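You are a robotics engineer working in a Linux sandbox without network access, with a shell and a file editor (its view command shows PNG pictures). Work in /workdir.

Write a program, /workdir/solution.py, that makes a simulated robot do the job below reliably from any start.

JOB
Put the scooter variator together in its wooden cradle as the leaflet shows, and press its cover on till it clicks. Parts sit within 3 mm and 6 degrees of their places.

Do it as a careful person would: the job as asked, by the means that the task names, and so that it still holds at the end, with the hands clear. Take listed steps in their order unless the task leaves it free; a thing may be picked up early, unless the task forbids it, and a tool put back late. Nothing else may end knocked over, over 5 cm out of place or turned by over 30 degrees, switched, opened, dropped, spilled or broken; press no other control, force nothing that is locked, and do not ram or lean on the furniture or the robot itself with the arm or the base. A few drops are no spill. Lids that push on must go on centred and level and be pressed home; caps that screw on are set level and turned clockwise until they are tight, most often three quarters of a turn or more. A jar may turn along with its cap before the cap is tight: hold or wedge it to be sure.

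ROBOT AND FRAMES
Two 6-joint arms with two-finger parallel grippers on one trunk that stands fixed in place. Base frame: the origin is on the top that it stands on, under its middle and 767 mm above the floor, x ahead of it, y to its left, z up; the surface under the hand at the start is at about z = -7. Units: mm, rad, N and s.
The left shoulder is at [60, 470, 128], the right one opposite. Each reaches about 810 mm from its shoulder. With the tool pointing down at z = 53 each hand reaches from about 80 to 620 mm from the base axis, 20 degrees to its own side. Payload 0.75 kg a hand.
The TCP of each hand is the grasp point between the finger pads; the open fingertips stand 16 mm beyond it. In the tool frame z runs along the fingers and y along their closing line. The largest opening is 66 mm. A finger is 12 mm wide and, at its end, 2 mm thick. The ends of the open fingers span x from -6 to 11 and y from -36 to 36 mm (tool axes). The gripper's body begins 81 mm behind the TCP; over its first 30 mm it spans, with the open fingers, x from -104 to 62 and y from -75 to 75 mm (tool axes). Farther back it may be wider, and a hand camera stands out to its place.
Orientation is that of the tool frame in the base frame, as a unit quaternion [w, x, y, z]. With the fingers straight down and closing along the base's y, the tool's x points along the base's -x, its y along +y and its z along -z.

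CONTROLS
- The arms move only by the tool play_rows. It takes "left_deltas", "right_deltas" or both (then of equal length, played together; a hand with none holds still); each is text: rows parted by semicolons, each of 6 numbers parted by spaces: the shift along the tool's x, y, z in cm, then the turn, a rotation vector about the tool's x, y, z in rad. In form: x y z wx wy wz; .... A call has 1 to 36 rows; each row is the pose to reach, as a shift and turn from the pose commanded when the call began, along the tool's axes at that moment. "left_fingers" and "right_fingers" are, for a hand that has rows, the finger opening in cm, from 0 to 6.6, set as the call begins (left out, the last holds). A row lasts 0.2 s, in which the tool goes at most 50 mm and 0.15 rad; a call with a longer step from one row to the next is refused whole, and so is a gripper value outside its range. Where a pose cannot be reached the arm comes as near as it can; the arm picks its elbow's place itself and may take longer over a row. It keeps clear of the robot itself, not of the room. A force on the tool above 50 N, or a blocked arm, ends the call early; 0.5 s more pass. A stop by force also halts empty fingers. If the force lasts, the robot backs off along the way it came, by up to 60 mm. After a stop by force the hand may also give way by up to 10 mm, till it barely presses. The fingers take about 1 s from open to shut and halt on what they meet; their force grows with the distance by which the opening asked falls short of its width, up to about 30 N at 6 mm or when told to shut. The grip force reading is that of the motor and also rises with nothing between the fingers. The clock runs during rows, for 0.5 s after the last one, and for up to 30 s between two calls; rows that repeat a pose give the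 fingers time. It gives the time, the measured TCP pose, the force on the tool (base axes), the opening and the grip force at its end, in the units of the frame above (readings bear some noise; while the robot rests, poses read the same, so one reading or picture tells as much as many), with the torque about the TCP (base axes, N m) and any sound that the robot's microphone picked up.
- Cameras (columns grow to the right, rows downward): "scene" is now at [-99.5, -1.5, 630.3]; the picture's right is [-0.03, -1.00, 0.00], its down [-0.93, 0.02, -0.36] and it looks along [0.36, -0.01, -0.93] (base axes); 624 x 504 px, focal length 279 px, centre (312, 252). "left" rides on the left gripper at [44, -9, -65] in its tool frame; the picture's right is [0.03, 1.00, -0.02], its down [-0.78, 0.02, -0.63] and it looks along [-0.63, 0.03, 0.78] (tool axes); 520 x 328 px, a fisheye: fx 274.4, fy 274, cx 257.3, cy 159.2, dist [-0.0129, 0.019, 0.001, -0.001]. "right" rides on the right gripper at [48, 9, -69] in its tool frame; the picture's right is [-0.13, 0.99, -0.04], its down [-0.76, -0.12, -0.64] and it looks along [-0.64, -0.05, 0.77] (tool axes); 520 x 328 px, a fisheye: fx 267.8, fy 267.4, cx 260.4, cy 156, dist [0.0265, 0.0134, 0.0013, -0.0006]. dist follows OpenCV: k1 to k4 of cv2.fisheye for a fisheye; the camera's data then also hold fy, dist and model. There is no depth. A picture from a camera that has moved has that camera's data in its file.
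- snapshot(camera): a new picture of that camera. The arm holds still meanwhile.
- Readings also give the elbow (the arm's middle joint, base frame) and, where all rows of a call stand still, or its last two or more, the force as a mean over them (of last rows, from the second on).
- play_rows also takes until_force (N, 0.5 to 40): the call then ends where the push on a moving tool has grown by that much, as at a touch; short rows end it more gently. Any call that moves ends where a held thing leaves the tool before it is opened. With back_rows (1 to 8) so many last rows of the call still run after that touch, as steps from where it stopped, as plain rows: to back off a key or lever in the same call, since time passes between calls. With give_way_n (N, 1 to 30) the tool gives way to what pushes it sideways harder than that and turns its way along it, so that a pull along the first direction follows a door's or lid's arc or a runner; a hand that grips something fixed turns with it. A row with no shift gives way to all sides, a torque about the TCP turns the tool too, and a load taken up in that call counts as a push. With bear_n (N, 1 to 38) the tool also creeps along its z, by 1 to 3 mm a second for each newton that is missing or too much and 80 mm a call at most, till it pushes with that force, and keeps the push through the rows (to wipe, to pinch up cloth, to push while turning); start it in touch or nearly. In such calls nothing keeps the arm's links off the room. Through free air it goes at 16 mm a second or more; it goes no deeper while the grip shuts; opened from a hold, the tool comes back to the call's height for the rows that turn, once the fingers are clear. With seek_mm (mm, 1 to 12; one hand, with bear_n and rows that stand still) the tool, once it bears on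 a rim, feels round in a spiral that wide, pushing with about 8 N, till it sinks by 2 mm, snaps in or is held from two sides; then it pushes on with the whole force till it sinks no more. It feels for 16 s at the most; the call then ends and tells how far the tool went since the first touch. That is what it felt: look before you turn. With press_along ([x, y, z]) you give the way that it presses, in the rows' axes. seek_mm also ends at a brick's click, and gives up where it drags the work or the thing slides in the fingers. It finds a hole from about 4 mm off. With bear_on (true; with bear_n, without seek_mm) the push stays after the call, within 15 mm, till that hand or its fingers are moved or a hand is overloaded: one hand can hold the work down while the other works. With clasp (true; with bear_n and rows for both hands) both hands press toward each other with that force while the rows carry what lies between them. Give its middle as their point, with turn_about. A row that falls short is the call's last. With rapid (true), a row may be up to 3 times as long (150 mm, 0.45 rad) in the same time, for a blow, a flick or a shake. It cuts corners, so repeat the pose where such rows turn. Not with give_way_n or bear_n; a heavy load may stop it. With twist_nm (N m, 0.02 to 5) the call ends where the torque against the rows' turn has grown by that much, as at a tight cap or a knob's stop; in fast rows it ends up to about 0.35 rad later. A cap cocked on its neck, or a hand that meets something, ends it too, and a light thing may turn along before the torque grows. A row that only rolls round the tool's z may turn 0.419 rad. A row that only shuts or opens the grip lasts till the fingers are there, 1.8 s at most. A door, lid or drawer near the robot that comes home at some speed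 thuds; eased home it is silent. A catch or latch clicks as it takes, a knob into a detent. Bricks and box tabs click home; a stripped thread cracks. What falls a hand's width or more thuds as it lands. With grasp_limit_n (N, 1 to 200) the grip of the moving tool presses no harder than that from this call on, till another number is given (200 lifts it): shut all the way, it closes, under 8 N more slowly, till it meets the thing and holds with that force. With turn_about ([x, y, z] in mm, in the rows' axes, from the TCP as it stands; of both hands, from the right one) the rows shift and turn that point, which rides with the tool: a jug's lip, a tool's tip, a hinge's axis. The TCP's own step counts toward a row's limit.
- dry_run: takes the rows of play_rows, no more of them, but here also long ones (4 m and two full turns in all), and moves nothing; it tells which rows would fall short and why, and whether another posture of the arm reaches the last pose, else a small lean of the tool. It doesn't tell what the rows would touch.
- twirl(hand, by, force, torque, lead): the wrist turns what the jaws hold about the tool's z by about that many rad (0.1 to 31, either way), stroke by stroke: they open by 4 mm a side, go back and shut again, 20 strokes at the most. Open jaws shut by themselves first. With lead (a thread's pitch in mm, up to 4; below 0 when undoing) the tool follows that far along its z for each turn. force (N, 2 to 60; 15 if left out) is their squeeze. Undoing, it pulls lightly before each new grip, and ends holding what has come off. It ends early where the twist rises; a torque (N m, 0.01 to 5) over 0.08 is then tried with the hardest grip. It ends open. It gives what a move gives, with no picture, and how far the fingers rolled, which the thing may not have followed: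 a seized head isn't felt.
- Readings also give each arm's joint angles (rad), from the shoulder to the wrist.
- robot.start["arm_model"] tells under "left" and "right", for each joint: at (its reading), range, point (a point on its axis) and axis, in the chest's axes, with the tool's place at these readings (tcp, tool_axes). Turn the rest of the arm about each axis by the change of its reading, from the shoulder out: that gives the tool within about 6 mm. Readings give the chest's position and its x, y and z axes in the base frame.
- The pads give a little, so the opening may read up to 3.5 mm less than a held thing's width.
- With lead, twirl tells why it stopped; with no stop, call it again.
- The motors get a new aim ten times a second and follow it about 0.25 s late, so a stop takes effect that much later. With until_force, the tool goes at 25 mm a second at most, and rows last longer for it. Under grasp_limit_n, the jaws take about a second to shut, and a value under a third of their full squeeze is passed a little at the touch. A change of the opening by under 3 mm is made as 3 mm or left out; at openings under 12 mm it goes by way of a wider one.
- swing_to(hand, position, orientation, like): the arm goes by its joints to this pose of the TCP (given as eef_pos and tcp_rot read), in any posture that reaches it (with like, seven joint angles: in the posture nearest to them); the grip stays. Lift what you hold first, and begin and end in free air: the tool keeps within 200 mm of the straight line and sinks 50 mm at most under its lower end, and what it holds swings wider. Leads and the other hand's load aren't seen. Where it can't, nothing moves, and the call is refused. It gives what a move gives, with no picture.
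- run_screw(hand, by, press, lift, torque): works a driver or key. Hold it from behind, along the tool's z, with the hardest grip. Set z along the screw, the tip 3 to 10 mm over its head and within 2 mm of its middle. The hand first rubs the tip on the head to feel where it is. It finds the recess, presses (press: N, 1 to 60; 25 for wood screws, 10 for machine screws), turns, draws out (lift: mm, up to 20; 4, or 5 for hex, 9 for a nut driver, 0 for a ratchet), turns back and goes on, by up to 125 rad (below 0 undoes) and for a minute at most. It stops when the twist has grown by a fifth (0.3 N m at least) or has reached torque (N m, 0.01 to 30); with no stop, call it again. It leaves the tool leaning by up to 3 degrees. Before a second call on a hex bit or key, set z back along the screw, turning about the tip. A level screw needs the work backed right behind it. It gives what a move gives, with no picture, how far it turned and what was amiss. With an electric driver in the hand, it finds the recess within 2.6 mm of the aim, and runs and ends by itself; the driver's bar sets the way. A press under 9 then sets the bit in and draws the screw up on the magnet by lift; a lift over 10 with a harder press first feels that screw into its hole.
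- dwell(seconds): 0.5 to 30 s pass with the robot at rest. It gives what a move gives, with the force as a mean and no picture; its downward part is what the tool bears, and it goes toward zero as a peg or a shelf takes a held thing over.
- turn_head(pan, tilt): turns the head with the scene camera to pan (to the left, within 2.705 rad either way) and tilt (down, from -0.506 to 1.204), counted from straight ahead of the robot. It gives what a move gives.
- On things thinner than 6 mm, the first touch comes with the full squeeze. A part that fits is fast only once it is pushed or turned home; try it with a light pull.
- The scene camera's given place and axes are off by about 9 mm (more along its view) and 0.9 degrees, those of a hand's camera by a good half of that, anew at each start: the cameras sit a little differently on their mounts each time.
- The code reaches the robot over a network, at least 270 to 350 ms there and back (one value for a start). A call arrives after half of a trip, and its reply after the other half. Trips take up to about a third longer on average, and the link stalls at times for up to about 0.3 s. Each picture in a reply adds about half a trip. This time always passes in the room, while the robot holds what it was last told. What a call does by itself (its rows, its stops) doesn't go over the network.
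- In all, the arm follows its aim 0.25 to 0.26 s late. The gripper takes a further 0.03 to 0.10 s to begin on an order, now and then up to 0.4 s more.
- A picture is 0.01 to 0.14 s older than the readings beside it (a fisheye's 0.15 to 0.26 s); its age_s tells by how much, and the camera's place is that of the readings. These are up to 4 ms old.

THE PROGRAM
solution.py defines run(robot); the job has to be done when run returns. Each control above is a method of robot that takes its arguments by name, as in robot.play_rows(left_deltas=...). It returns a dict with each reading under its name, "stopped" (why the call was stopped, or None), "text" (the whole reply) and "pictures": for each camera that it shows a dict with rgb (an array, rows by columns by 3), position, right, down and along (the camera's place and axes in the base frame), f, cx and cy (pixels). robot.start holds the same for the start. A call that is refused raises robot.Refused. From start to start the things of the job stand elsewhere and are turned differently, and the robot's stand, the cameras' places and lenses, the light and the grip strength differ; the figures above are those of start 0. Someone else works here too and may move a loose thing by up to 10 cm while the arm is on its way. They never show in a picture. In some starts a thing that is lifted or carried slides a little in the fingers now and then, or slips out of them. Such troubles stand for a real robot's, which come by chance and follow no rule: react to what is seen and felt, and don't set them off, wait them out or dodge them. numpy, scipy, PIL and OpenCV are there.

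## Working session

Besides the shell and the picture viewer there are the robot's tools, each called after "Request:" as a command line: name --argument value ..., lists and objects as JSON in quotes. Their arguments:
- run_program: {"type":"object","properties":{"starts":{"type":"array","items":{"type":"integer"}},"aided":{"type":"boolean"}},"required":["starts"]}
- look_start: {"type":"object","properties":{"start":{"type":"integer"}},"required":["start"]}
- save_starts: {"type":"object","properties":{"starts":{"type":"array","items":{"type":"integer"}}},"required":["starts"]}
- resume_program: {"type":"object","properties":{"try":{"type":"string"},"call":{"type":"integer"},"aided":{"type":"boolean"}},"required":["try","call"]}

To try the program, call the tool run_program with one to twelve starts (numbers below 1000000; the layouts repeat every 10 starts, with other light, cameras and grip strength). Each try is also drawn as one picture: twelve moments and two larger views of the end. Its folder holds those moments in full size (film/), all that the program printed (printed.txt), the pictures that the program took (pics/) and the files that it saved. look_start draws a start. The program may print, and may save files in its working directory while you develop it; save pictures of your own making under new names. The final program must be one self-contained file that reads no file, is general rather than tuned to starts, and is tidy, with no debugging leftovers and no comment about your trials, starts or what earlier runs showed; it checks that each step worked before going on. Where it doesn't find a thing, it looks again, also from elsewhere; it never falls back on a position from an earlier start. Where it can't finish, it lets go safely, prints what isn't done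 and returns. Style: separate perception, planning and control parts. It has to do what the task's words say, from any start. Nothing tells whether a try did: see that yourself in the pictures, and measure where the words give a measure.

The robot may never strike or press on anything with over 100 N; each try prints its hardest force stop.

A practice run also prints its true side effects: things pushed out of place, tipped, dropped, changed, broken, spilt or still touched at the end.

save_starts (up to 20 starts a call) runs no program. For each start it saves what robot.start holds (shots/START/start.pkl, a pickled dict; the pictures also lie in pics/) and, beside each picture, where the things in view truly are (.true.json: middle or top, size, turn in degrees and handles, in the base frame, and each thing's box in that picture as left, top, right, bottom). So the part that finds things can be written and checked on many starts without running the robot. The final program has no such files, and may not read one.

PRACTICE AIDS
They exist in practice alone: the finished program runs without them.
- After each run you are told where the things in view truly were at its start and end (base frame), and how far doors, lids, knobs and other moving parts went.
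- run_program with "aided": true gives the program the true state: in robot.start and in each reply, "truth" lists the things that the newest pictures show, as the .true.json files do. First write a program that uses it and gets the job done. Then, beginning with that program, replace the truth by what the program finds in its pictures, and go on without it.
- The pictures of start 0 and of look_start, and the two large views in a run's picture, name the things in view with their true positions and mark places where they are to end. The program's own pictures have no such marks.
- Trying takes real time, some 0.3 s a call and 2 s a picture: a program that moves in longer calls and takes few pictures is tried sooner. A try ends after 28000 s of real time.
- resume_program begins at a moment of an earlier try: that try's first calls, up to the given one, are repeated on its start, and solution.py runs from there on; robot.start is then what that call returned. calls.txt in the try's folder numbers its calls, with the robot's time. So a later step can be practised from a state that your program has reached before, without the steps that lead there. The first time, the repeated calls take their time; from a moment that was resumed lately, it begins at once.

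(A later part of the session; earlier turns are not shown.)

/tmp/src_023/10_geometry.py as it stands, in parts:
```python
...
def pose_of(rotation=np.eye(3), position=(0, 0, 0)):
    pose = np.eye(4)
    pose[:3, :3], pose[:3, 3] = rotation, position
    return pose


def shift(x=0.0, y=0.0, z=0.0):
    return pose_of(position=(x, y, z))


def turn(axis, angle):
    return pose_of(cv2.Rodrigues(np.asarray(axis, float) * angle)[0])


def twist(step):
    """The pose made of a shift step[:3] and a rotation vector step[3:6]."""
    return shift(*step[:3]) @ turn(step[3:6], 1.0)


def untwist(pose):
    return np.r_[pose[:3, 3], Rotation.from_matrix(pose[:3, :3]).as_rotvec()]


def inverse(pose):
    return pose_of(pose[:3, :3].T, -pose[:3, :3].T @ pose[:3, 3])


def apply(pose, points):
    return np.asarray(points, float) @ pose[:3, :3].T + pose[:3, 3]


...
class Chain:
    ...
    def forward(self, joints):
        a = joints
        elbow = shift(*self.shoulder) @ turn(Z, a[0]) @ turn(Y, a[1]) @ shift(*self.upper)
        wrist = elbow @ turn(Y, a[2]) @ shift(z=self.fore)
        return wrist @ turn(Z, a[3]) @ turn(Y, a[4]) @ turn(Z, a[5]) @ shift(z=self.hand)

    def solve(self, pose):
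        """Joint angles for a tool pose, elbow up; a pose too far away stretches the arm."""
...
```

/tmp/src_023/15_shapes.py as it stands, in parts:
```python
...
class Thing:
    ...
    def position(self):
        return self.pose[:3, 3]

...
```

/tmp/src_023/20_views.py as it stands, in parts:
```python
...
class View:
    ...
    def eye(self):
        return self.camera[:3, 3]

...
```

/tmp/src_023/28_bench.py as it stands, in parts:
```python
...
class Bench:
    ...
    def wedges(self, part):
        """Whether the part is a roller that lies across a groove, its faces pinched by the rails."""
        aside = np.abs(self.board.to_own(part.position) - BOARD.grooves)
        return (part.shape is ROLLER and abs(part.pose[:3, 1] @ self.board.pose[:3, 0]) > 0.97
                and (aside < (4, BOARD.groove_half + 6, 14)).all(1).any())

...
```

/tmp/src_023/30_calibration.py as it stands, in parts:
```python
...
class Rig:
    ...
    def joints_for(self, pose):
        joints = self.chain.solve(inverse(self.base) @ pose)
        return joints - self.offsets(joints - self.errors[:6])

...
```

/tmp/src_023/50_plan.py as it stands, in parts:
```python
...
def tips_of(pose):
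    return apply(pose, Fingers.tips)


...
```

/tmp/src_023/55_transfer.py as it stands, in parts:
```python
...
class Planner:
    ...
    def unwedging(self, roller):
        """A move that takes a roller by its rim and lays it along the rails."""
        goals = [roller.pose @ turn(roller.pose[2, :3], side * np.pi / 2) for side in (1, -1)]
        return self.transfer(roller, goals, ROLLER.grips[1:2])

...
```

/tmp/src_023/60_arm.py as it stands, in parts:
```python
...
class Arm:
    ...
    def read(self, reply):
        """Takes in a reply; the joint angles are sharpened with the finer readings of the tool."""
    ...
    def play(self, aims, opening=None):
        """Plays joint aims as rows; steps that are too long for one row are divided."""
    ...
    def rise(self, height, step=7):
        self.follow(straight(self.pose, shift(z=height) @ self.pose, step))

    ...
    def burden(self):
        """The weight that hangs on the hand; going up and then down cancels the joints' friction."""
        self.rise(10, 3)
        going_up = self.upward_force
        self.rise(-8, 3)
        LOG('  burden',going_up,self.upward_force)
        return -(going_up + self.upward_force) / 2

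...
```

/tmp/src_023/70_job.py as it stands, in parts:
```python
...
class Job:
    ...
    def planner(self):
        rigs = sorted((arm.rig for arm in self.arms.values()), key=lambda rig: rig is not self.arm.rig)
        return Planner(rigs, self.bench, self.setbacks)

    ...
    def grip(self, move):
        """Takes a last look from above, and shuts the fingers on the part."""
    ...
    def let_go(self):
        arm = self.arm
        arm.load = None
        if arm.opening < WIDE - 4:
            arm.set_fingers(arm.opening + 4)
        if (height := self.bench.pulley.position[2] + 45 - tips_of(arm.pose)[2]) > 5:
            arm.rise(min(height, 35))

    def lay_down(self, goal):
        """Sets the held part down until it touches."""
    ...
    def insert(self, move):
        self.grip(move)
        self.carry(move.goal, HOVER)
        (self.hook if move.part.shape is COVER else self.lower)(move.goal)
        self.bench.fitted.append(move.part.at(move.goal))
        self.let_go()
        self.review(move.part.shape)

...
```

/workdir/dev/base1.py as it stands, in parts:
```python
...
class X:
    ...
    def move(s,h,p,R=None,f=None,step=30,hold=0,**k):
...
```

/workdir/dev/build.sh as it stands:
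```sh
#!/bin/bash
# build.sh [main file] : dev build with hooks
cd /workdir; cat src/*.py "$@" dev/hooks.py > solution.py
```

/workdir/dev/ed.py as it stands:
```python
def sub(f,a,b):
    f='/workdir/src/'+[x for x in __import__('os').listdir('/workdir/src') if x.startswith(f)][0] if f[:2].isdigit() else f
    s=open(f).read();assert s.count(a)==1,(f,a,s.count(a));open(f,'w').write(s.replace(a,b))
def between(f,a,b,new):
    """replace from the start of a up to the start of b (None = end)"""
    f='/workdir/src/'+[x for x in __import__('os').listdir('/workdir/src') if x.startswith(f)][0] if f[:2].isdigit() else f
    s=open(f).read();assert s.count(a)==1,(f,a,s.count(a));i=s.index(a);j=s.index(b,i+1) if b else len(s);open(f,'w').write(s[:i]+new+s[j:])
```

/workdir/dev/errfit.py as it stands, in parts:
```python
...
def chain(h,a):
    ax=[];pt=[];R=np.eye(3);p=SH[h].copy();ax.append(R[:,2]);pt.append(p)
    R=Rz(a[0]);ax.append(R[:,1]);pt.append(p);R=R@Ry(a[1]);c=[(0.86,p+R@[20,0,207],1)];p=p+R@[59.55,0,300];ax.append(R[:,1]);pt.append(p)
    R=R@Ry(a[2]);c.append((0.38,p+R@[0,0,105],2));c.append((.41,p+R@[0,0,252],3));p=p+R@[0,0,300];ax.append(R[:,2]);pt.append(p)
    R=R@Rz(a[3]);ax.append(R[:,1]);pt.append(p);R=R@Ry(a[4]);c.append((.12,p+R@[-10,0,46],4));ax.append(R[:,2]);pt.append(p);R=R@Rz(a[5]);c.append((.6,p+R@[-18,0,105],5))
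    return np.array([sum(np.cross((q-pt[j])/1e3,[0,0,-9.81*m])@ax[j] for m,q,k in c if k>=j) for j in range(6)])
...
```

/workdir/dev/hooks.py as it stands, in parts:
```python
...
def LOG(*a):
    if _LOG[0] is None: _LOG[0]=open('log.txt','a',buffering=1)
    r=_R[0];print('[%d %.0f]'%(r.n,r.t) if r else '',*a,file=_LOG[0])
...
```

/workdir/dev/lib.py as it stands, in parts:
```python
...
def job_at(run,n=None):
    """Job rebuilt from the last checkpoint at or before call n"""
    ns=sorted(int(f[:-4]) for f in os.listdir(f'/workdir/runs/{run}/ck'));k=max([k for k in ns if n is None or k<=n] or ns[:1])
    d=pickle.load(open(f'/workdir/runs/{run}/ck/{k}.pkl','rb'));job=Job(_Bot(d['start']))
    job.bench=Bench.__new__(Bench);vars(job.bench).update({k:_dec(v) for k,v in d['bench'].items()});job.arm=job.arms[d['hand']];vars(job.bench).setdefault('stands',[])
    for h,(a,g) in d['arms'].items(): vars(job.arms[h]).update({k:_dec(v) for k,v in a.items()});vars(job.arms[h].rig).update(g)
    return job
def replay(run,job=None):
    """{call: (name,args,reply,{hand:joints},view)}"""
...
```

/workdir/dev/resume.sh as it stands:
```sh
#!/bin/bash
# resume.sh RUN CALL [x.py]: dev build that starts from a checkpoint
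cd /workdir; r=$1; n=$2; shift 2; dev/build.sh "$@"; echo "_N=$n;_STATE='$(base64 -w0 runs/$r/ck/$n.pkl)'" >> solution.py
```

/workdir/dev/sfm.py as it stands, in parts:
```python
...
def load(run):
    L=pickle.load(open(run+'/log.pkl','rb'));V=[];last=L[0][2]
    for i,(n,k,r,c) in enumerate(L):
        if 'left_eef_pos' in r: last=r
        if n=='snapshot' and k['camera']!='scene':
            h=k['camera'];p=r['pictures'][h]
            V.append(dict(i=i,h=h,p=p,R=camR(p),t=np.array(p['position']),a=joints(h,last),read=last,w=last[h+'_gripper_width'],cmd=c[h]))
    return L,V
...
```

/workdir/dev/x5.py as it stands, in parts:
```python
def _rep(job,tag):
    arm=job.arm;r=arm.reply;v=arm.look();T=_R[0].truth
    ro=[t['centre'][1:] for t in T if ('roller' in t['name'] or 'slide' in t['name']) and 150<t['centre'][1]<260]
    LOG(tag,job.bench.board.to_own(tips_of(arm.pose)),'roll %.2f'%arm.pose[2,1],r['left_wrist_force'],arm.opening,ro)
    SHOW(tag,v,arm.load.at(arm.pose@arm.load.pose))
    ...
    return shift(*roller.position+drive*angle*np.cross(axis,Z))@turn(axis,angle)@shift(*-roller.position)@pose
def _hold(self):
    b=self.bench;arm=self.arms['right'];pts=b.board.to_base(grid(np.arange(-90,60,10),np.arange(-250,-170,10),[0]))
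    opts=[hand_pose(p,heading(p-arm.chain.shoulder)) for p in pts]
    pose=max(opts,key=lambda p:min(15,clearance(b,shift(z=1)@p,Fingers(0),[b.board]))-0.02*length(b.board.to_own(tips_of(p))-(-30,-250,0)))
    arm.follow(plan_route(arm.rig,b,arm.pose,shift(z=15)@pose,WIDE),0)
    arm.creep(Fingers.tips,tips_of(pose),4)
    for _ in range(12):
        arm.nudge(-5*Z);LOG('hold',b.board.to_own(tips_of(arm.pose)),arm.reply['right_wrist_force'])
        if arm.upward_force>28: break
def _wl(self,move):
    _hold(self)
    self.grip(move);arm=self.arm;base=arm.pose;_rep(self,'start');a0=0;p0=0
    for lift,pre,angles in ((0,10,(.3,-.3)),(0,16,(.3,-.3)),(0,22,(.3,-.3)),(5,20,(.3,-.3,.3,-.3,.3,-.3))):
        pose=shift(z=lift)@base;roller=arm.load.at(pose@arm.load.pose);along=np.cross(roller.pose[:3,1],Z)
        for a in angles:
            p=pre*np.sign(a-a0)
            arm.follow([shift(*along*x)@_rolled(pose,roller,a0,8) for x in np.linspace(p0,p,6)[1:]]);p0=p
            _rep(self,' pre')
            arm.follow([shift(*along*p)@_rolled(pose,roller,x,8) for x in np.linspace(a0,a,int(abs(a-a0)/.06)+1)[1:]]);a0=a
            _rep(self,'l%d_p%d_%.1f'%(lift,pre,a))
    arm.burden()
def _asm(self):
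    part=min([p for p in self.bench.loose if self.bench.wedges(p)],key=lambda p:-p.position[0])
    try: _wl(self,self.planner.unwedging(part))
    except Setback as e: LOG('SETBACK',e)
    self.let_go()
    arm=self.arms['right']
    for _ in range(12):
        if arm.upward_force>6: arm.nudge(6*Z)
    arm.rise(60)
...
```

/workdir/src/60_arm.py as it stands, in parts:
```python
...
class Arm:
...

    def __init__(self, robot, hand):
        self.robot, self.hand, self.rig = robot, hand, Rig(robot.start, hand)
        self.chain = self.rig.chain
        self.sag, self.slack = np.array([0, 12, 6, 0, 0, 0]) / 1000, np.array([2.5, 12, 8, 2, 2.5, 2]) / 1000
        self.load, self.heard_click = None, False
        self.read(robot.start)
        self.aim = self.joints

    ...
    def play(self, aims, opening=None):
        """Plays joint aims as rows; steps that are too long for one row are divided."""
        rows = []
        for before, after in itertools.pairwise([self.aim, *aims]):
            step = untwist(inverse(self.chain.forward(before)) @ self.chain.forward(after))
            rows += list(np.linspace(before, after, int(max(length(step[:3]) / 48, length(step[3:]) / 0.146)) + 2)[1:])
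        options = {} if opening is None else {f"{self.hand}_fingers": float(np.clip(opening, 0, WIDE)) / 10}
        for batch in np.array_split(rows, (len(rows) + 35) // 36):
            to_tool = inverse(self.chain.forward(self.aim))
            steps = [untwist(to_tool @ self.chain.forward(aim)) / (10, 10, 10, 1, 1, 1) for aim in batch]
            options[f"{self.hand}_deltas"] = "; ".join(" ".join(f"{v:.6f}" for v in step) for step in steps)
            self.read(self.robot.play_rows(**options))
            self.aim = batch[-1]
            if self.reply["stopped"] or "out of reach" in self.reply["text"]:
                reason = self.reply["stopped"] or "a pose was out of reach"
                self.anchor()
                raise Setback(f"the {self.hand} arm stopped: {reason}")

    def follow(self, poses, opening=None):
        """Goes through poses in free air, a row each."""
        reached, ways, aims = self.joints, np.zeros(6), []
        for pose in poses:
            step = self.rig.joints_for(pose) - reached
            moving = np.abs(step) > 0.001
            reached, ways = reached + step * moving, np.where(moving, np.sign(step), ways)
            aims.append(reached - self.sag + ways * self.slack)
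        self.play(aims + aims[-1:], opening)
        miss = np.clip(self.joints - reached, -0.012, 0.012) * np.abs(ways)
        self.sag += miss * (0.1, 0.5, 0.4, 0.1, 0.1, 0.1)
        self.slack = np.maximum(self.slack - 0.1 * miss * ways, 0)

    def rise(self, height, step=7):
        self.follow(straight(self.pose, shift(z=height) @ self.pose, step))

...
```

Request:
resume_program --try "023_start77" --call 199 --aided true

```text
start 77: the program ran to its end; ended at 473 s after 77 calls; force stops 0; side effects: none; picture: runs/025_start77/film.png
truly, at the start (base frame, mm): yellow roller middle [203.0, 176.0, 13.0], turned 96.0 degrees; yellow roller middle [347.0, 271.0, 13.0], turned 113.0 degrees; yellow roller middle [209.0, 127.0, 13.0], turned -175.0 degrees; yellow roller middle [158.0, 254.0, 13.0], turned 146.0 degrees; yellow roller middle [261.0, 183.0, 13.0], turned 98.0 degrees; yellow roller middle [267.0, 134.0, 13.0], turned 4.0 degrees; ramp plate middle [252.0, -115.0, 20.0], turned -98.0 degrees; slide piece middle [363.0, 322.0, 0.0], turned -46.0 degrees; slide piece middle [233.0, 239.0, 12.0], turned 162.0 degrees; slide piece middle [197.0, 223.0, 12.0], turned -173.0 degrees; variator cover middle [355.0, -181.0, 19.0], turned -77.0 degrees; variator pulley middle [281.0, 19.0, 26.0], turned -83.0 degrees; blue parts board middle [281.0, 19.0, 6.0], turned -83.0 degrees; variator leaflet middle [508.0, 39.0, 125.0], turned -82.0 degrees; rag middle [306.0, -417.0, 11.0], its own corners [[300.0, -406.0, 3.0], [334.0, -428.0, -6.0], [463.0, -383.0, -6.0], [233.0, -344.0, -1.0]], 45% lying open
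truly, at the end (base frame, mm): yellow roller middle [220.0, 178.0, 13.0], turned 96.0 degrees; yellow roller middle [271.0, 31.0, 27.0], turned 156.0 degrees; yellow roller middle [296.0, -5.0, 27.0], turned -85.0 degrees; yellow roller middle [278.0, 180.0, 14.0], turned 95.0 degrees; ramp plate middle [262.0, -113.0, 20.0], turned -99.0 degrees; slide piece middle [251.0, 241.0, 12.0], turned 161.0 degrees; slide piece middle [215.0, 226.0, 12.0], turned -174.0 degrees; variator cover middle [363.0, -183.0, 19.0], turned -79.0 degrees; rag middle [306.0, -417.0, 11.0], its own corners [[300.0, -406.0, 3.0], [334.0, -428.0, -6.0], [463.0, -383.0, -6.0], [233.0, -344.0, -1.0]], 45% lying open; variator pulley middle [293.0, 20.0, 26.0], turned -84.0 degrees; blue parts board middle [294.0, 19.0, 6.0], turned -84.0 degrees; variator leaflet middle [508.0, 39.0, 125.0], turned -82.0 degrees; drive plate middle [696.0, -262.0, 10.0], turned 117.0 degrees
The variator is together, and its cover has clicked.
```

```bash
cd /workdir; grep -v creep runs/025_start77/log.txt | sed 's/\.0\([],]\)/\1/g' | cut -c1-190
```

```text
[207 365] hold [ -28.1  -248.09    1.09] [-3.5, -4.7, 30.3]
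[209 370]   hover [ 0.34  0.18 -0.03  0.    0.03 -1.59] 0.83
[217 379]   grip -1.3 [0.6  0.08 0.88 0.04 0.25 0.24]
[218 379] start [ -1.14 163.32   6.44] roll -0.00 [-0.7, 1.9, 3] 16.3 [[176, 13], [183, 13], [239, 12], [224, 12]]
[220 382]  pre [ -2.62 164.14   6.58] roll -0.02 [7.5, -16.4, -9.8] 16.3 [[176, 13], [184, 13], [240, 12], [224, 12]]
[222 385] l0_p10_0.3 [ -6.13 166.28   8.46] roll -0.31 [5.6, -18.6, -11.2] 16.3 [[177, 13], [186, 13], [241, 12], [225, 12]]
[224 387]  pre [ -6.21 166.06   8.37] roll -0.28 [-17.2, 27.9, 23.9] 16.3 [[177, 13], [185, 13], [241, 12], [225, 12]]
[226 391] l0_p10_-0.3 [ -5.05 167.     4.26] roll 0.34 [-15.4, 25, 10.8] 16.3 [[177, 13], [184, 13], [241, 12], [225, 12]]
[228 394]  pre [ -4.63 167.09   4.58] roll 0.27 [7.8, -20, -11.7] 16.3 [[177, 13], [185, 13], [241, 12], [225, 12]]
[230 397] l0_p16_0.3 [ -7.72 173.65   8.38] roll -0.31 [7.2, -20.1, -12.6] 16.5 [[185, 16], [193, 16], [249, 15], [232, 15]]
[232 400]  pre [  7.8  164.57   5.42] roll -0.27 [-11.4, 28.6, 21.1] 16.3 [[180, 13], [186, 13], [242, 12], [227, 12]]
[234 403] l0_p16_-0.3 [  8.3  166.28   4.04] roll 0.35 [-9.8, 29.9, 9.8] 16.3 [[179, 13], [185, 13], [242, 12], [227, 12]]
[236 406]  pre [ -4.81 171.58   4.88] roll 0.27 [6.8, -22.9, -12.2] 16.3 [[182, 14], [189, 14], [245, 13], [229, 13]]
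[238 410] l0_p22_0.3 [ -5.58 177.79  10.34] roll -0.31 [6.8, -20.1, -12.1] 16.5 [[189, 17], [198, 17], [253, 16], [237, 16]]
[240 412]  pre [ 11.95 161.22   6.31] roll -0.27 [-10.7, 34.7, 20] 16.3 [[177, 13], [183, 14], [240, 12], [225, 12]]
[242 416] l0_p22_-0.3 [ 12.24 163.12   4.24] roll 0.35 [-9.9, 33.2, 8.4] 16.3 [[177, 13], [182, 14], [239, 12], [224, 12]]
[244 418]  pre [ -4.23 172.36   9.57] roll 0.27 [6.2, -20.7, -12.2] 16.3 [[182, 19], [190, 19], [246, 18], [230, 18]]
[246 422] l5_p20_0.3 [ -5.5  177.15  14.05] roll -0.31 [7, -23.1, -12.7] 16.3 [[188, 21], [197, 21], [252, 20], [235, 20]]
[248 424]  pre [ 10.73 165.58   7.11] roll -0.26 [-7.6, 35.1, 9.5] 16.3 [[180, 13], [187, 14], [243, 12], [228, 12]]
[250 428] l5_p20_-0.3 [ 14.02 163.9    7.27] roll 0.35 [-10.3, 34.6, 1] 16.3 [[179, 13], [184, 14], [242, 12], [227, 12]]
[252 431]  pre [ -2.56 172.08  11.46] roll 0.26 [5.9, -20.1, -12.9] 16.3 [[183, 17], [190, 18], [247, 16], [231, 16]]
[254 434] l5_p20_0.3 [ -3.46 177.84  14.56] roll -0.31 [6.3, -20.7, -12.7] 16.5 [[188, 19], [197, 20], [252, 18], [236, 18]]
[256 437]  pre [ 12.56 163.1    8.77] roll -0.26 [-9.1, 35.5, 9.3] 16.2 [[177, 13], [185, 14], [240, 12], [225, 12]]
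[258 441] l5_p20_-0.3 [ 13.66 161.1    7.26] roll 0.34 [-8.5, 34.3, -4.6] 16.3 [[177, 13], [181, 14], [240, 12], [225, 12]]
[260 443]  pre [ -2.59 172.97  12.04] roll 0.26 [6.2, -19.9, -10.7] 16.2 [[185, 18], [191, 19], [249, 17], [233, 17]]
[262 447] l5_p20_0.3 [ -1.74 180.51  13.43] roll -0.31 [5.9, -17.9, -12.3] 16.3 [[191, 18], [200, 19], [255, 17], [239, 17]]
[264 449]  pre [ 13.63 162.93   9.28] roll -0.26 [-10.7, 37, 8.3] 16.2 [[178, 13], [185, 14], [241, 12], [226, 12]]
[266 453] l5_p20_-0.3 [ 14.96 160.11   8.5 ] roll 0.34 [-6.8, 34.1, -5.4] 16.2 [[177, 13], [180, 14], [240, 12], [225, 12]]
[268 457]   burden -15.8 -0.5
[276 472] end; cpu 1
```

```bash
cd /workdir && cat > /tmp/t.py <<'E'
from lib import *
def jac(ch,q):
    p=ch.forward(q);return np.array([np.r_[(ch.forward(q+d)-p)[:3,3],untwist(ch.forward(q+d)@inverse(p))[3:]]*1000 for d in np.eye(6)/1000])
for run,hand,ck in (('025_start77','left',('023_start77',199)),('022_start65','right',('021_start65',461))):
    job=job_at(*ck);R=replay(run,job);arm=job.arms[hand];ch=arm.chain;aim=arm.aim;D=[];T=[]
    for n in sorted(R):
        name,k,r,J,v=R[n]
        if name=='play_rows' and hand+'_deltas' in k:
            row=np.array(k[hand+'_deltas'].split(';')[-1].split(),float)*(10,10,10,1,1,1);aim=ch.solve(ch.forward(aim)@twist(row))
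            q=J[hand];D.append(aim-q);T.append(-jac(ch,q)@np.r_[r[hand+'_wrist_force'],np.array(r[hand+'_torque'])*1000]/1000)
    D=np.array(D);T=np.array(T)
    for j in range(6):
        c=np.polyfit(D[:,j],T[:,j],1);print(run,j,'K %.1f off %.2f res %.2f range %.1f..%.1f'%(c[0],c[1],np.std(T[:,j]-np.polyval(c,D[:,j])),T[:,j].min(),T[:,j].max()))
E
dev/py /tmp/t.py
```

```text
025_start77 0 K 65.5 off -0.15 res 0.26 range -5.5..2.4
025_start77 1 K 103.9 off 0.82 res 1.43 range -6.2..4.8
025_start77 2 K 276.2 off 1.54 res 1.07 range -12.8..6.2
025_start77 3 K 82.0 off 0.00 res 0.26 range -2.9..1.6
025_start77 4 K 213.2 off 0.90 res 0.75 range -7.0..5.2
025_start77 5 K 6.6 off 0.01 res 0.07 range -0.2..0.4
022_start65 0 K 35.0 off -0.16 res 0.54 range -2.5..0.7
022_start65 1 K 61.4 off 0.96 res 1.17 range -2.8..2.8
022_start65 2 K 172.3 off 1.57 res 1.18 range -4.2..3.5
022_start65 3 K -3.2 off -0.04 res 0.15 range -0.3..0.2
022_start65 4 K -164.7 off -0.26 res 1.05 range -3.4..3.6
022_start65 5 K -2.8 off 0.01 res 0.03 range -0.0..0.1
```

```bash
cd /workdir
python - <<'E'
import sys;sys.path.insert(0,'dev')
from ed import *
between('60','    def follow(self','    def rise(self','''    def aims(self, poses):
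        """The joint aims for a run of poses, and which way each joint turns last."""
        reached, ways, aims = self.joints, np.zeros(6), []
        for pose in poses:
            step = self.rig.joints_for(pose) - reached
            moving = np.abs(step) > 0.001
            reached, ways = reached + step * moving, np.where(moving, np.sign(step), ways)
            aims.append(reached - self.sag + ways * self.slack)
        return aims, ways

    def follow(self, poses, opening=None):
        """Goes through poses in free air, a row each."""
        aims, ways = self.aims(poses)
        self.play(aims + aims[-1:], opening)
        miss = np.clip(self.joints - aims[-1] - self.sag + ways * self.slack, -0.012, 0.012) * np.abs(ways)
        self.sag += miss * (0.1, 0.5, 0.4, 0.1, 0.1, 0.1)
        self.slack = np.maximum(self.slack - 0.1 * miss * ways, 0)

    def heave(self, poses, force):
        """Builds up a push, goes through poses with it, and eases off again."""
        levers = [self.chain.forward(self.joints + nudge) - self.chain.forward(self.joints) for nudge in np.eye(6) / 1000]
        lead, aims = np.array(levers)[:, :3, 3] @ force / self.stiffness, np.array(self.aims(poses)[0])
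        self.play([*np.linspace(aims[0], aims[0] + lead, 6), *aims + lead, aims[-1] + lead])
        LOG('      heave',force,self.reply[self.hand+'_wrist_force'],tips_of(self.pose),self.opening)
        self.play(np.linspace(self.aim, aims[-1], 5))

''')
sub('60','''    def __init__(self, robot, hand):''','''    stiffness = np.array([65, 100, 250, 80, 200, np.inf])       # N m a rad

    def __init__(self, robot, hand):''')
sub('60','''    """

    stiffness''','''    """
    stiffness''')
s=open('dev/x5.py').read()
i=s.index('def _wl');j=s.index('def _asm')
s=s[:i]+'''def _wl(self,move):
    self.grip(move);arm=self.arm;_rep(self,'start');along=-self.bench.board.pose[:3,1];axis=np.cross(Z,along);R0=pose_of(arm.pose[:3,:3])
    def at(c,a): return shift(*c)@turn(axis,a)@R0@shift(*-arm.load.position)
    for k,L in enumerate((25,30,34,34,34,34,34,34)):
        c=apply(arm.pose,arm.load.position);c[2]=move.part.position[2]
        arm.play(arm.aims([at(c,a) for a in np.linspace(0 if k==0 else .4,-.4,10)])[0]);LOG('back',tips_of(arm.pose),arm.reply['left_wrist_force'],arm.opening)
        c=apply(arm.pose,arm.load.position)
        arm.heave([at(c+8*(a+.4)*along,a) for a in np.linspace(-.4,.4,11)],L*along+7*Z);_rep(self,'stroke%d'%k)
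        if arm.burden()<4.5: return self.lay_down(move.goal)
'''+s[j:].replace('''    part=min([p for p in self.bench.loose if self.bench.wedges(p)],key=lambda p:-p.position[0])
    try: _wl(self,self.planner.unwedging(part))
    except Setback as e: LOG('SETBACK',e)
    self.let_go()
''','''    _hold(self)
    for part in [p for p in self.bench.loose if self.bench.wedges(p)]:
        try: _wl(self,self.planner.unwedging(part))
        except Setback as e: LOG('SETBACK',e);self.let_go()
''')
open('dev/x5.py','w').write(s)
E
dev/resume.sh 023_start77 199 dev/x5.py
```

```text
(no output)
```

Request:
resume_program --try "023_start77" --call 199 --aided true

```text
start 77: the program ran to its end; ended at 419 s after 38 calls; force stops 0; side effects: none; picture: runs/026_start77/film.png
truly, at the start (base frame, mm): yellow roller middle [203.0, 176.0, 13.0], turned 96.0 degrees; yellow roller middle [347.0, 271.0, 13.0], turned 113.0 degrees; yellow roller middle [209.0, 127.0, 13.0], turned -175.0 degrees; yellow roller middle [158.0, 254.0, 13.0], turned 146.0 degrees; yellow roller middle [261.0, 183.0, 13.0], turned 98.0 degrees; yellow roller middle [267.0, 134.0, 13.0], turned 4.0 degrees; ramp plate middle [252.0, -115.0, 20.0], turned -98.0 degrees; slide piece middle [363.0, 322.0, 0.0], turned -46.0 degrees; slide piece middle [233.0, 239.0, 12.0], turned 162.0 degrees; slide piece middle [197.0, 223.0, 12.0], turned -173.0 degrees; variator cover middle [355.0, -181.0, 19.0], turned -77.0 degrees; variator pulley middle [281.0, 19.0, 26.0], turned -83.0 degrees; blue parts board middle [281.0, 19.0, 6.0], turned -83.0 degrees; variator leaflet middle [508.0, 39.0, 125.0], turned -82.0 degrees; rag middle [306.0, -417.0, 11.0], its own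 corners [[300.0, -406.0, 3.0], [334.0, -428.0, -6.0], [463.0, -383.0, -6.0], [233.0, -344.0, -1.0]], 45% lying open
truly, at the end (base frame, mm): yellow roller middle [188.0, 178.0, 13.0], turned 99.0 degrees; yellow roller middle [248.0, 34.0, 27.0], turned 160.0 degrees; yellow roller middle [276.0, 0.0, 27.0], turned -81.0 degrees; yellow roller middle [245.0, 186.0, 14.0], turned 99.0 degrees; yellow roller middle [295.0, 16.0, 27.0], turned -20.0 degrees; ramp plate middle [249.0, -111.0, 20.0], turned -95.0 degrees; slide piece middle [363.0, 322.0, 0.0], turned -46.0 degrees; slide piece middle [213.0, 243.0, 12.0], turned 165.0 degrees; slide piece middle [181.0, 225.0, 11.0], turned -171.0 degrees; variator cover middle [354.0, -173.0, 19.0], turned -75.0 degrees; rag middle [306.0, -417.0, 11.0], its own corners [[300.0, -406.0, 3.0], [334.0, -428.0, -6.0], [463.0, -383.0, -6.0], [233.0, -344.0, -1.0]], 45% lying open; variator pulley middle [271.0, 25.0, 26.0], turned -80.0 degrees; blue parts board middle [272.0, 24.0, 6.0], turned -81.0 degrees; variator leaflet middle [508.0, 39.0, 125.0], turned -82.0 degrees; drive plate middle [696.0, -262.0, 10.0], turned 117.0 degrees
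The variator is together, and its cover has clicked.
```

```bash
cd /workdir; grep -v creep runs/026_start77/log.txt | sed 's/\.0\([],]\)/\1/g' | cut -c1-190
```

```text
[206 364] hold [ -27.96 -248.      1.14] [-3.1, -2.9, 24]
[207 365] hold [ -27.74 -248.02    0.88] [-6.8, -9.1, 41.2]
[209 370]   hover [ 0.24  0.16 -0.07  0.    0.03 -1.44] 0.77
[217 380]   grip -1.3 [-0.16  0.55  0.31  0.14  0.26  0.09]
[218 380] start [ -0.37 163.63   6.97] roll -0.00 [-0.2, 1.1, 5.7] 16.3 [[176, 13], [183, 13], [240, 12], [224, 12]]
[219 383] back [260.72 183.99  11.96] [3.2, -3, -2.7] 16.2
[220 388]       heave [  2.98 -24.82   7.  ] [-7.4, 37.1, -6.6] [264.02 183.67  22.82] 16.3
[222 389] stroke0 [  3.92 163.15   5.56] roll 0.40 [-0.1, 3.6, -2.9] 16.3 [[176, 13], [181, 14], [239, 12], [224, 12]]
[224 394]   burden -14.6 11.9
[226 398] !! play_rows stopped in row 10 (left hand): the held thing left the tool; the commanded pose is now the measured one ['stopped in row 10 (left hand): the held thing left the tool; 
[227 399] SETBACK the left arm stopped: stopped in row 10 (left hand): the held thing left the tool; the commanded pose is now the measured one
[231 406]   hover [-4.66 -3.43  0.12  0.01 -0.09 -2.18] 0.18
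[231 406] SETBACK the roller is no longer where it was
[237 419] end; cpu 1
```

```bash
cd /workdir && tail -n 22 dev/x2.py | cut -c1-200; echo ----; tail -n 22 dev/x3.py | cut -c1-200; for r in 014 015 016 017; do echo == $r; grep -v -E "creep|cand" runs/${r}_start48/log.txt | tail -n 14 | cut -c1-130; done
```

```text
        for p in plan_survey(a.rig,bench):
            if go(a,p): views.append(a.look())
        if h=='right': go(a,park[h])
        LOG(a.sag*1e3,a.slack*1e3)
    _pk.dump(([(v.rig.hand,v.picture,v.joints,v.opening) for v in views],robot.start),open('survey.pkl','wb'))
    rng=np.random.default_rng(s)
    for k in range(8):
        mode=k%4;p=hand_pose(board.position+[rng.uniform(-40,40),rng.uniform(-40,40)+200*(k>3)*(s%2),75],rng.uniform(-2,0));hi=shift(z=20)@p
        if not go(a,shift(z=35)@p,straight(shift(z=35)@p,hi,6)): continue
        rad=turn(Z,a.joints[0])[:3,0];B=np.array([rad,np.cross(Z,rad),Z]);E=[B@(tips_of(a.pose)-tips_of(p))];w=np.sign(a.aim[0]-a.joints[0])
        for i in range(8):
            e=E[-1];z=20-2.5*(i+1)
            if mode==0: a.follow([shift(z=z)@p])
            elif mode==1: a.nudge(B.T@[-.5*e[0],-.9*e[1],min(0,z-e[2])])
            elif mode==2:
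                t=-.6*e[1]*(abs(e[1])>.25)
                if t*w<0: w=-w;t+=w*1.0
                a.nudge(B.T@[-.35*e[0],t,min(0,.6*(z-e[2])-.4*2.5)])
            else: a.nudge(B.T@[-.5*e[0],-.9*e[1],min(0,.6*(z-e[2])-.4*2.5)],give_way_n=30)
            E.append(B@(tips_of(a.pose)-tips_of(p)))
        rec.append((mode,length((tips_of(p)-a.chain.shoulder)[:2]),np.array(E),untwist(inverse(p)@a.pose)[3:]))
    _pk.dump(rec,open('rec.pkl','wb'))
----
        a=arms[h]
        for p in plan_survey(a.rig,bench):
            if go(a,p): views.append(a.look());note()
        if h=='right': go(a,park[h])
    pack=lambda views:[(v.rig.hand,v.picture,v.joints,v.opening) for v in views]
    TT=list(T.values())
    _pk.dump((pack(views),dict(robot.start,truth=TT)),open('survey.pkl','wb'))
    calibrate(views,bench)
    _pk.dump(({h:arms[h].rig.errors for h in HANDS},bench.table),open('cal.pkl','wb'))
    for t in TT:
        c=t['centre'];n=t['name']
        if 'pulley' in n: bench.pulley=Thing(PULLEY,shift(c[0],c[1],t['foot_top_z'][1]-10),1.03)
        if 'plate' in n: bench.loose.append(Thing(PLATE,shift(c[0],c[1],t['foot_top_z'][0]),1.03))
        if 'cover' in n: bench.loose.append(Thing(COVER,shift(c[0],c[1],t['foot_top_z'][0]),1.03))
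        if 'roller' in n: bench.loose.append(Thing(ROLLER,shift(*c),1.2))
        if 'slide' in n: bench.loose.append(Thing(SLIDE,shift(*c),1.2))
    close=[];a=arms['left']
    for t in [t for t in bench.loose if t.shape is SLIDE]+[t for t in bench.loose if t.shape is ROLLER][:1]+[bench.pulley]:
        if t is None: continue
        t0=_tm.process_time();P=plan_looks(a.rig,bench,a.pose,t.position,3);LOG(len(P),_tm.process_time()-t0)
        close.append((t.shape.name,t.position,pack([a.look() for p in P if go(a,p)])))
    _pk.dump(close,open('close.pkl','wb'))
== 014
 [  0.5    0.    -0.87  17.79]
 [  0.     0.     0.     1.  ]]
[142 268] [-1.03  1.54  4.46] [0.0, 2.1, 3.3]
[143 271] [1.24 8.6  3.13] [-2.9, -13.4, 28.2]
[143 271] Traceback (most recent call last):
  File "solution.py", line 1595, in run
    try: _run(_Rec(robot))
         ~~~~^^^^^^^^^^^^^
  File "solution.py", line 1516, in run
    job.travel(shift(z=HOVER)@move.grasp,move.opening)
                              ^^^^^^^^^^
AttributeError: 'NoneType' object has no attribute 'grasp'

[143 271] end; cpu 2
== 015
[152 282] 1 [ 0.01 -0.01  0.06] [3.4, -6.3, -3.1] [-3.2, -11.7, 27.5] [174.2, 25.8, 16.6] 13.0
[154 284] 2 [-0.07  0.25  0.1 ] [2.7, -6.4, -9.5] [-2.0, -13.3, 27.1] [174.2, 25.9, 16.6] 13.0
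[155 285] 3 [ 0.02  1.35 -0.08] [4.3, -7.4, -15.0] [-3.6, -9.5, 26.5] [173.9, 27.2, 16.4] 13.0
[157 286] 4 [-0.65  2.8   0.16] [4.3, -7.8, -19.3] [-3.5, -9.8, 26.8] [173.5, 28.6, 16.1] 13.0
[158 287] 5 [-1.23  4.04  0.16] [3.2, -6.3, -23.0] [-3.7, -8.8, 27.1] [173.2, 29.9, 16.0] 13.0
[160 289] 6 [-1.83  5.34  0.33] [4.3, -8.2, -25.8] [-3.8, -7.8, 26.0] [172.5, 31.0, 16.0] 13.0
[161 290] 7 [-3.01  6.17  0.35] [3.5, -8.7, -27.2] [-4.9, -7.5, 28.2] [171.8, 31.9, 16.3] 13.0
[163 291] 8 [-4.15  7.3   0.5 ] [2.9, -8.7, -30.0] [-4.6, -7.1, 28.9] [170.9, 32.9, 16.0] 13.0
[164 292] 9 [-4.46  7.92  1.15] [4.0, -9.5, -33.2] [-4.7, -6.0, 30.3] [170.9, 33.6, 16.2] 13.0
[166 294] 10 [-4.88  8.87  1.87] [4.0, -12.0, -34.9] [-4.0, -6.3, 30.8] [170.7, 34.1, 16.4] 13.0
[167 295] 11 [-5.16  9.31  2.33] [4.0, -11.4, -35.7] [-4.6, -6.3, 31.1] [170.5, 34.4, 16.6] 13.0
[169 297] 12 [-5.52 10.1   3.47] [4.6, -10.4, -38.0] [-3.6, -7.2, 34.2] [170.3, 35.0, 17.2] 13.0
[170 298] 13 [-5.5  10.62  4.41] [5.0, -10.6, -38.4] [-4.2, -7.4, 31.3] [170.3, 35.5, 17.7] 13.0
[171 298] end; cpu 1
== 016
  File "solution.py", line 1595, in run
    try: _run(_Rec(robot))
         ~~~~^^^^^^^^^^^^^
  File "solution.py", line 1522, in run
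    arm.nudge((0,0,3));d=arm.pose@inverse(p0)
    ~~~~~~~~~^^^^^^^^^
  File "solution.py", line 1333, in nudge
    self.play([self.chain.solve(shift(*move) @ self.chain.forward(self.aim))], **options)
    ~~~~~~~~~^^^^^^^^^^^^^^^^^^^^^^^^^^^^^^^^^^^^^^^^^^^^^^^^^^^^^^^^^^^^^^^^^^^^^^^^^^^^
  File "solution.py", line 1316, in play
    raise Setback(f"the {self.hand} arm stopped: {reason}")
<run_path>.Setback: the left arm stopped: stopped in row 1 (left hand): the held thing left the tool; the commanded pose is now th

[164 282] end; cpu 1
== 017
[155 272] 3 [-0.24  1.54 -0.02] [-11.35  -1.63  -0.13] [0.8, -2.2, 10.5] [0.33, 0.18, -0.02] 16.1
[156 273] 4 [-0.48  1.88 -0.21] [-15.31  -1.86  -0.16] [1.0, -1.2, 9.0] [0.37, 0.02, -0.13] 16.1
[157 273] [('yellow', [183.0, 204.0, 14.0]), ('blue p', [260.0, 46.0, 6.0])]
[158 274] 5 [-0.27  2.28 -0.49] [-19.41  -2.03  -0.18] [0.0, -1.1, 9.4] [0.39, 0.07, -0.04] 16.1
[159 275] 6 [-0.33  2.24 -0.73] [-23.69  -2.83  -0.01] [1.5, -3.7, 6.5] [0.29, 0.19, -0.06] 16.1
[160 275] [('yellow', [183.0, 204.0, 14.0]), ('blue p', [260.0, 46.0, 6.0])]
[161 277] 7 [-0.32  2.28 -0.93] [-27.66  -2.99  -0.16] [2.7, -4.6, 3.7] [0.24, 0.17, -0.06] 16.1
[162 278] 8 [-0.17  2.52 -1.18] [-31.74  -3.62  -0.12] [4.5, -6.6, 0.8] [0.24, 0.12, -0.04] 16.1
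[163 278] [('yellow', [183.0, 205.0, 14.0]), ('blue p', [260.0, 46.0, 6.0])]
[164 279] 9 [-0.36  3.16 -1.25] [-35.7   -3.86  -0.17] [5.0, -6.8, 1.7] [0.16, 0.21, -0.22] 16.1
[165 280] 10 [-0.39  3.36 -1.25] [-39.7   -4.12  -0.3 ] [3.5, -6.9, 0.1] [0.18, 0.19, -0.15] 16.1
[166 280] [('yellow', [183.0, 205.0, 14.0]), ('blue p', [260.0, 46.0, 6.0])]
[168 283] [('yellow', [183.0, 205.0, 14.0]), ('blue p', [260.0, 46.0, 6.0])]
[168 283] end; cpu 0
```

```bash
cd /workdir && ls && wc -l src/* && cat dev/build.sh dev/resume.sh dev/sum.sh
```

```text
dev
pics
runs
shots
solution.py
src
start0
view
   33 src/00_head.py
  105 src/10_geometry.py
  351 src/15_shapes.py
  137 src/20_views.py
  102 src/25_fit.py
   98 src/28_bench.py
  167 src/30_calibration.py
  150 src/35_find.py
   89 src/40_assembly.py
  137 src/50_plan.py
  116 src/55_transfer.py
  172 src/60_arm.py
  349 src/70_job.py
 2006 total
#!/bin/bash
# build.sh [main file] : dev build with hooks
cd /workdir; cat src/*.py "$@" dev/hooks.py > solution.py
#!/bin/bash
# resume.sh RUN CALL [x.py]: dev build that starts from a checkpoint
cd /workdir; r=$1; n=$2; shift 2; dev/build.sh "$@"; echo "_N=$n;_STATE='$(base64 -w0 runs/$r/ck/$n.pkl)'" >> solution.py
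#!/bin/bash
# sum.sh RUNPREFIX : notable events per try
cd /workdir; for d in runs/$1*; do echo "== $d $(grep prepared $d/log.txt|cut -d' ' -f3-) $(tail -1 $d/log.txt)"; python3 - $d/log.txt <<'P'
import sys,re
last=None;seen={};prev=''
for l in open(sys.argv[1]):
    l=l.rstrip();k=None
    if re.search('SETB|REFU|Trace|Error|looked round|stray|slipped|!!',l): k=l
    if 'snap' in l: k=l[:12]+' snap after '+prev.split(']')[-2][-22:]
    m=re.search(r'down left (\S+)',l)
    if m and float(m[1])>1: k=l
    m=re.search(r'held \[([^]]*)\] \[([^]]*)\] (\S+)',l)
    if m and (max(abs(float(x)) for x in m[1].split())>0.8 or max(abs(float(x)) for x in m[2].split())>3 or float(m[3])<.45): k=l
    if 'seen' in l and 'False' in l: k=l
    if 'burden' in l: k=l
    if k:
        key=re.sub(r'[-\d. ]+','',k);seen[key]=seen.get(key,0)+1
        if seen[key]<4: print(k[:150])
    prev=l
P
done
```

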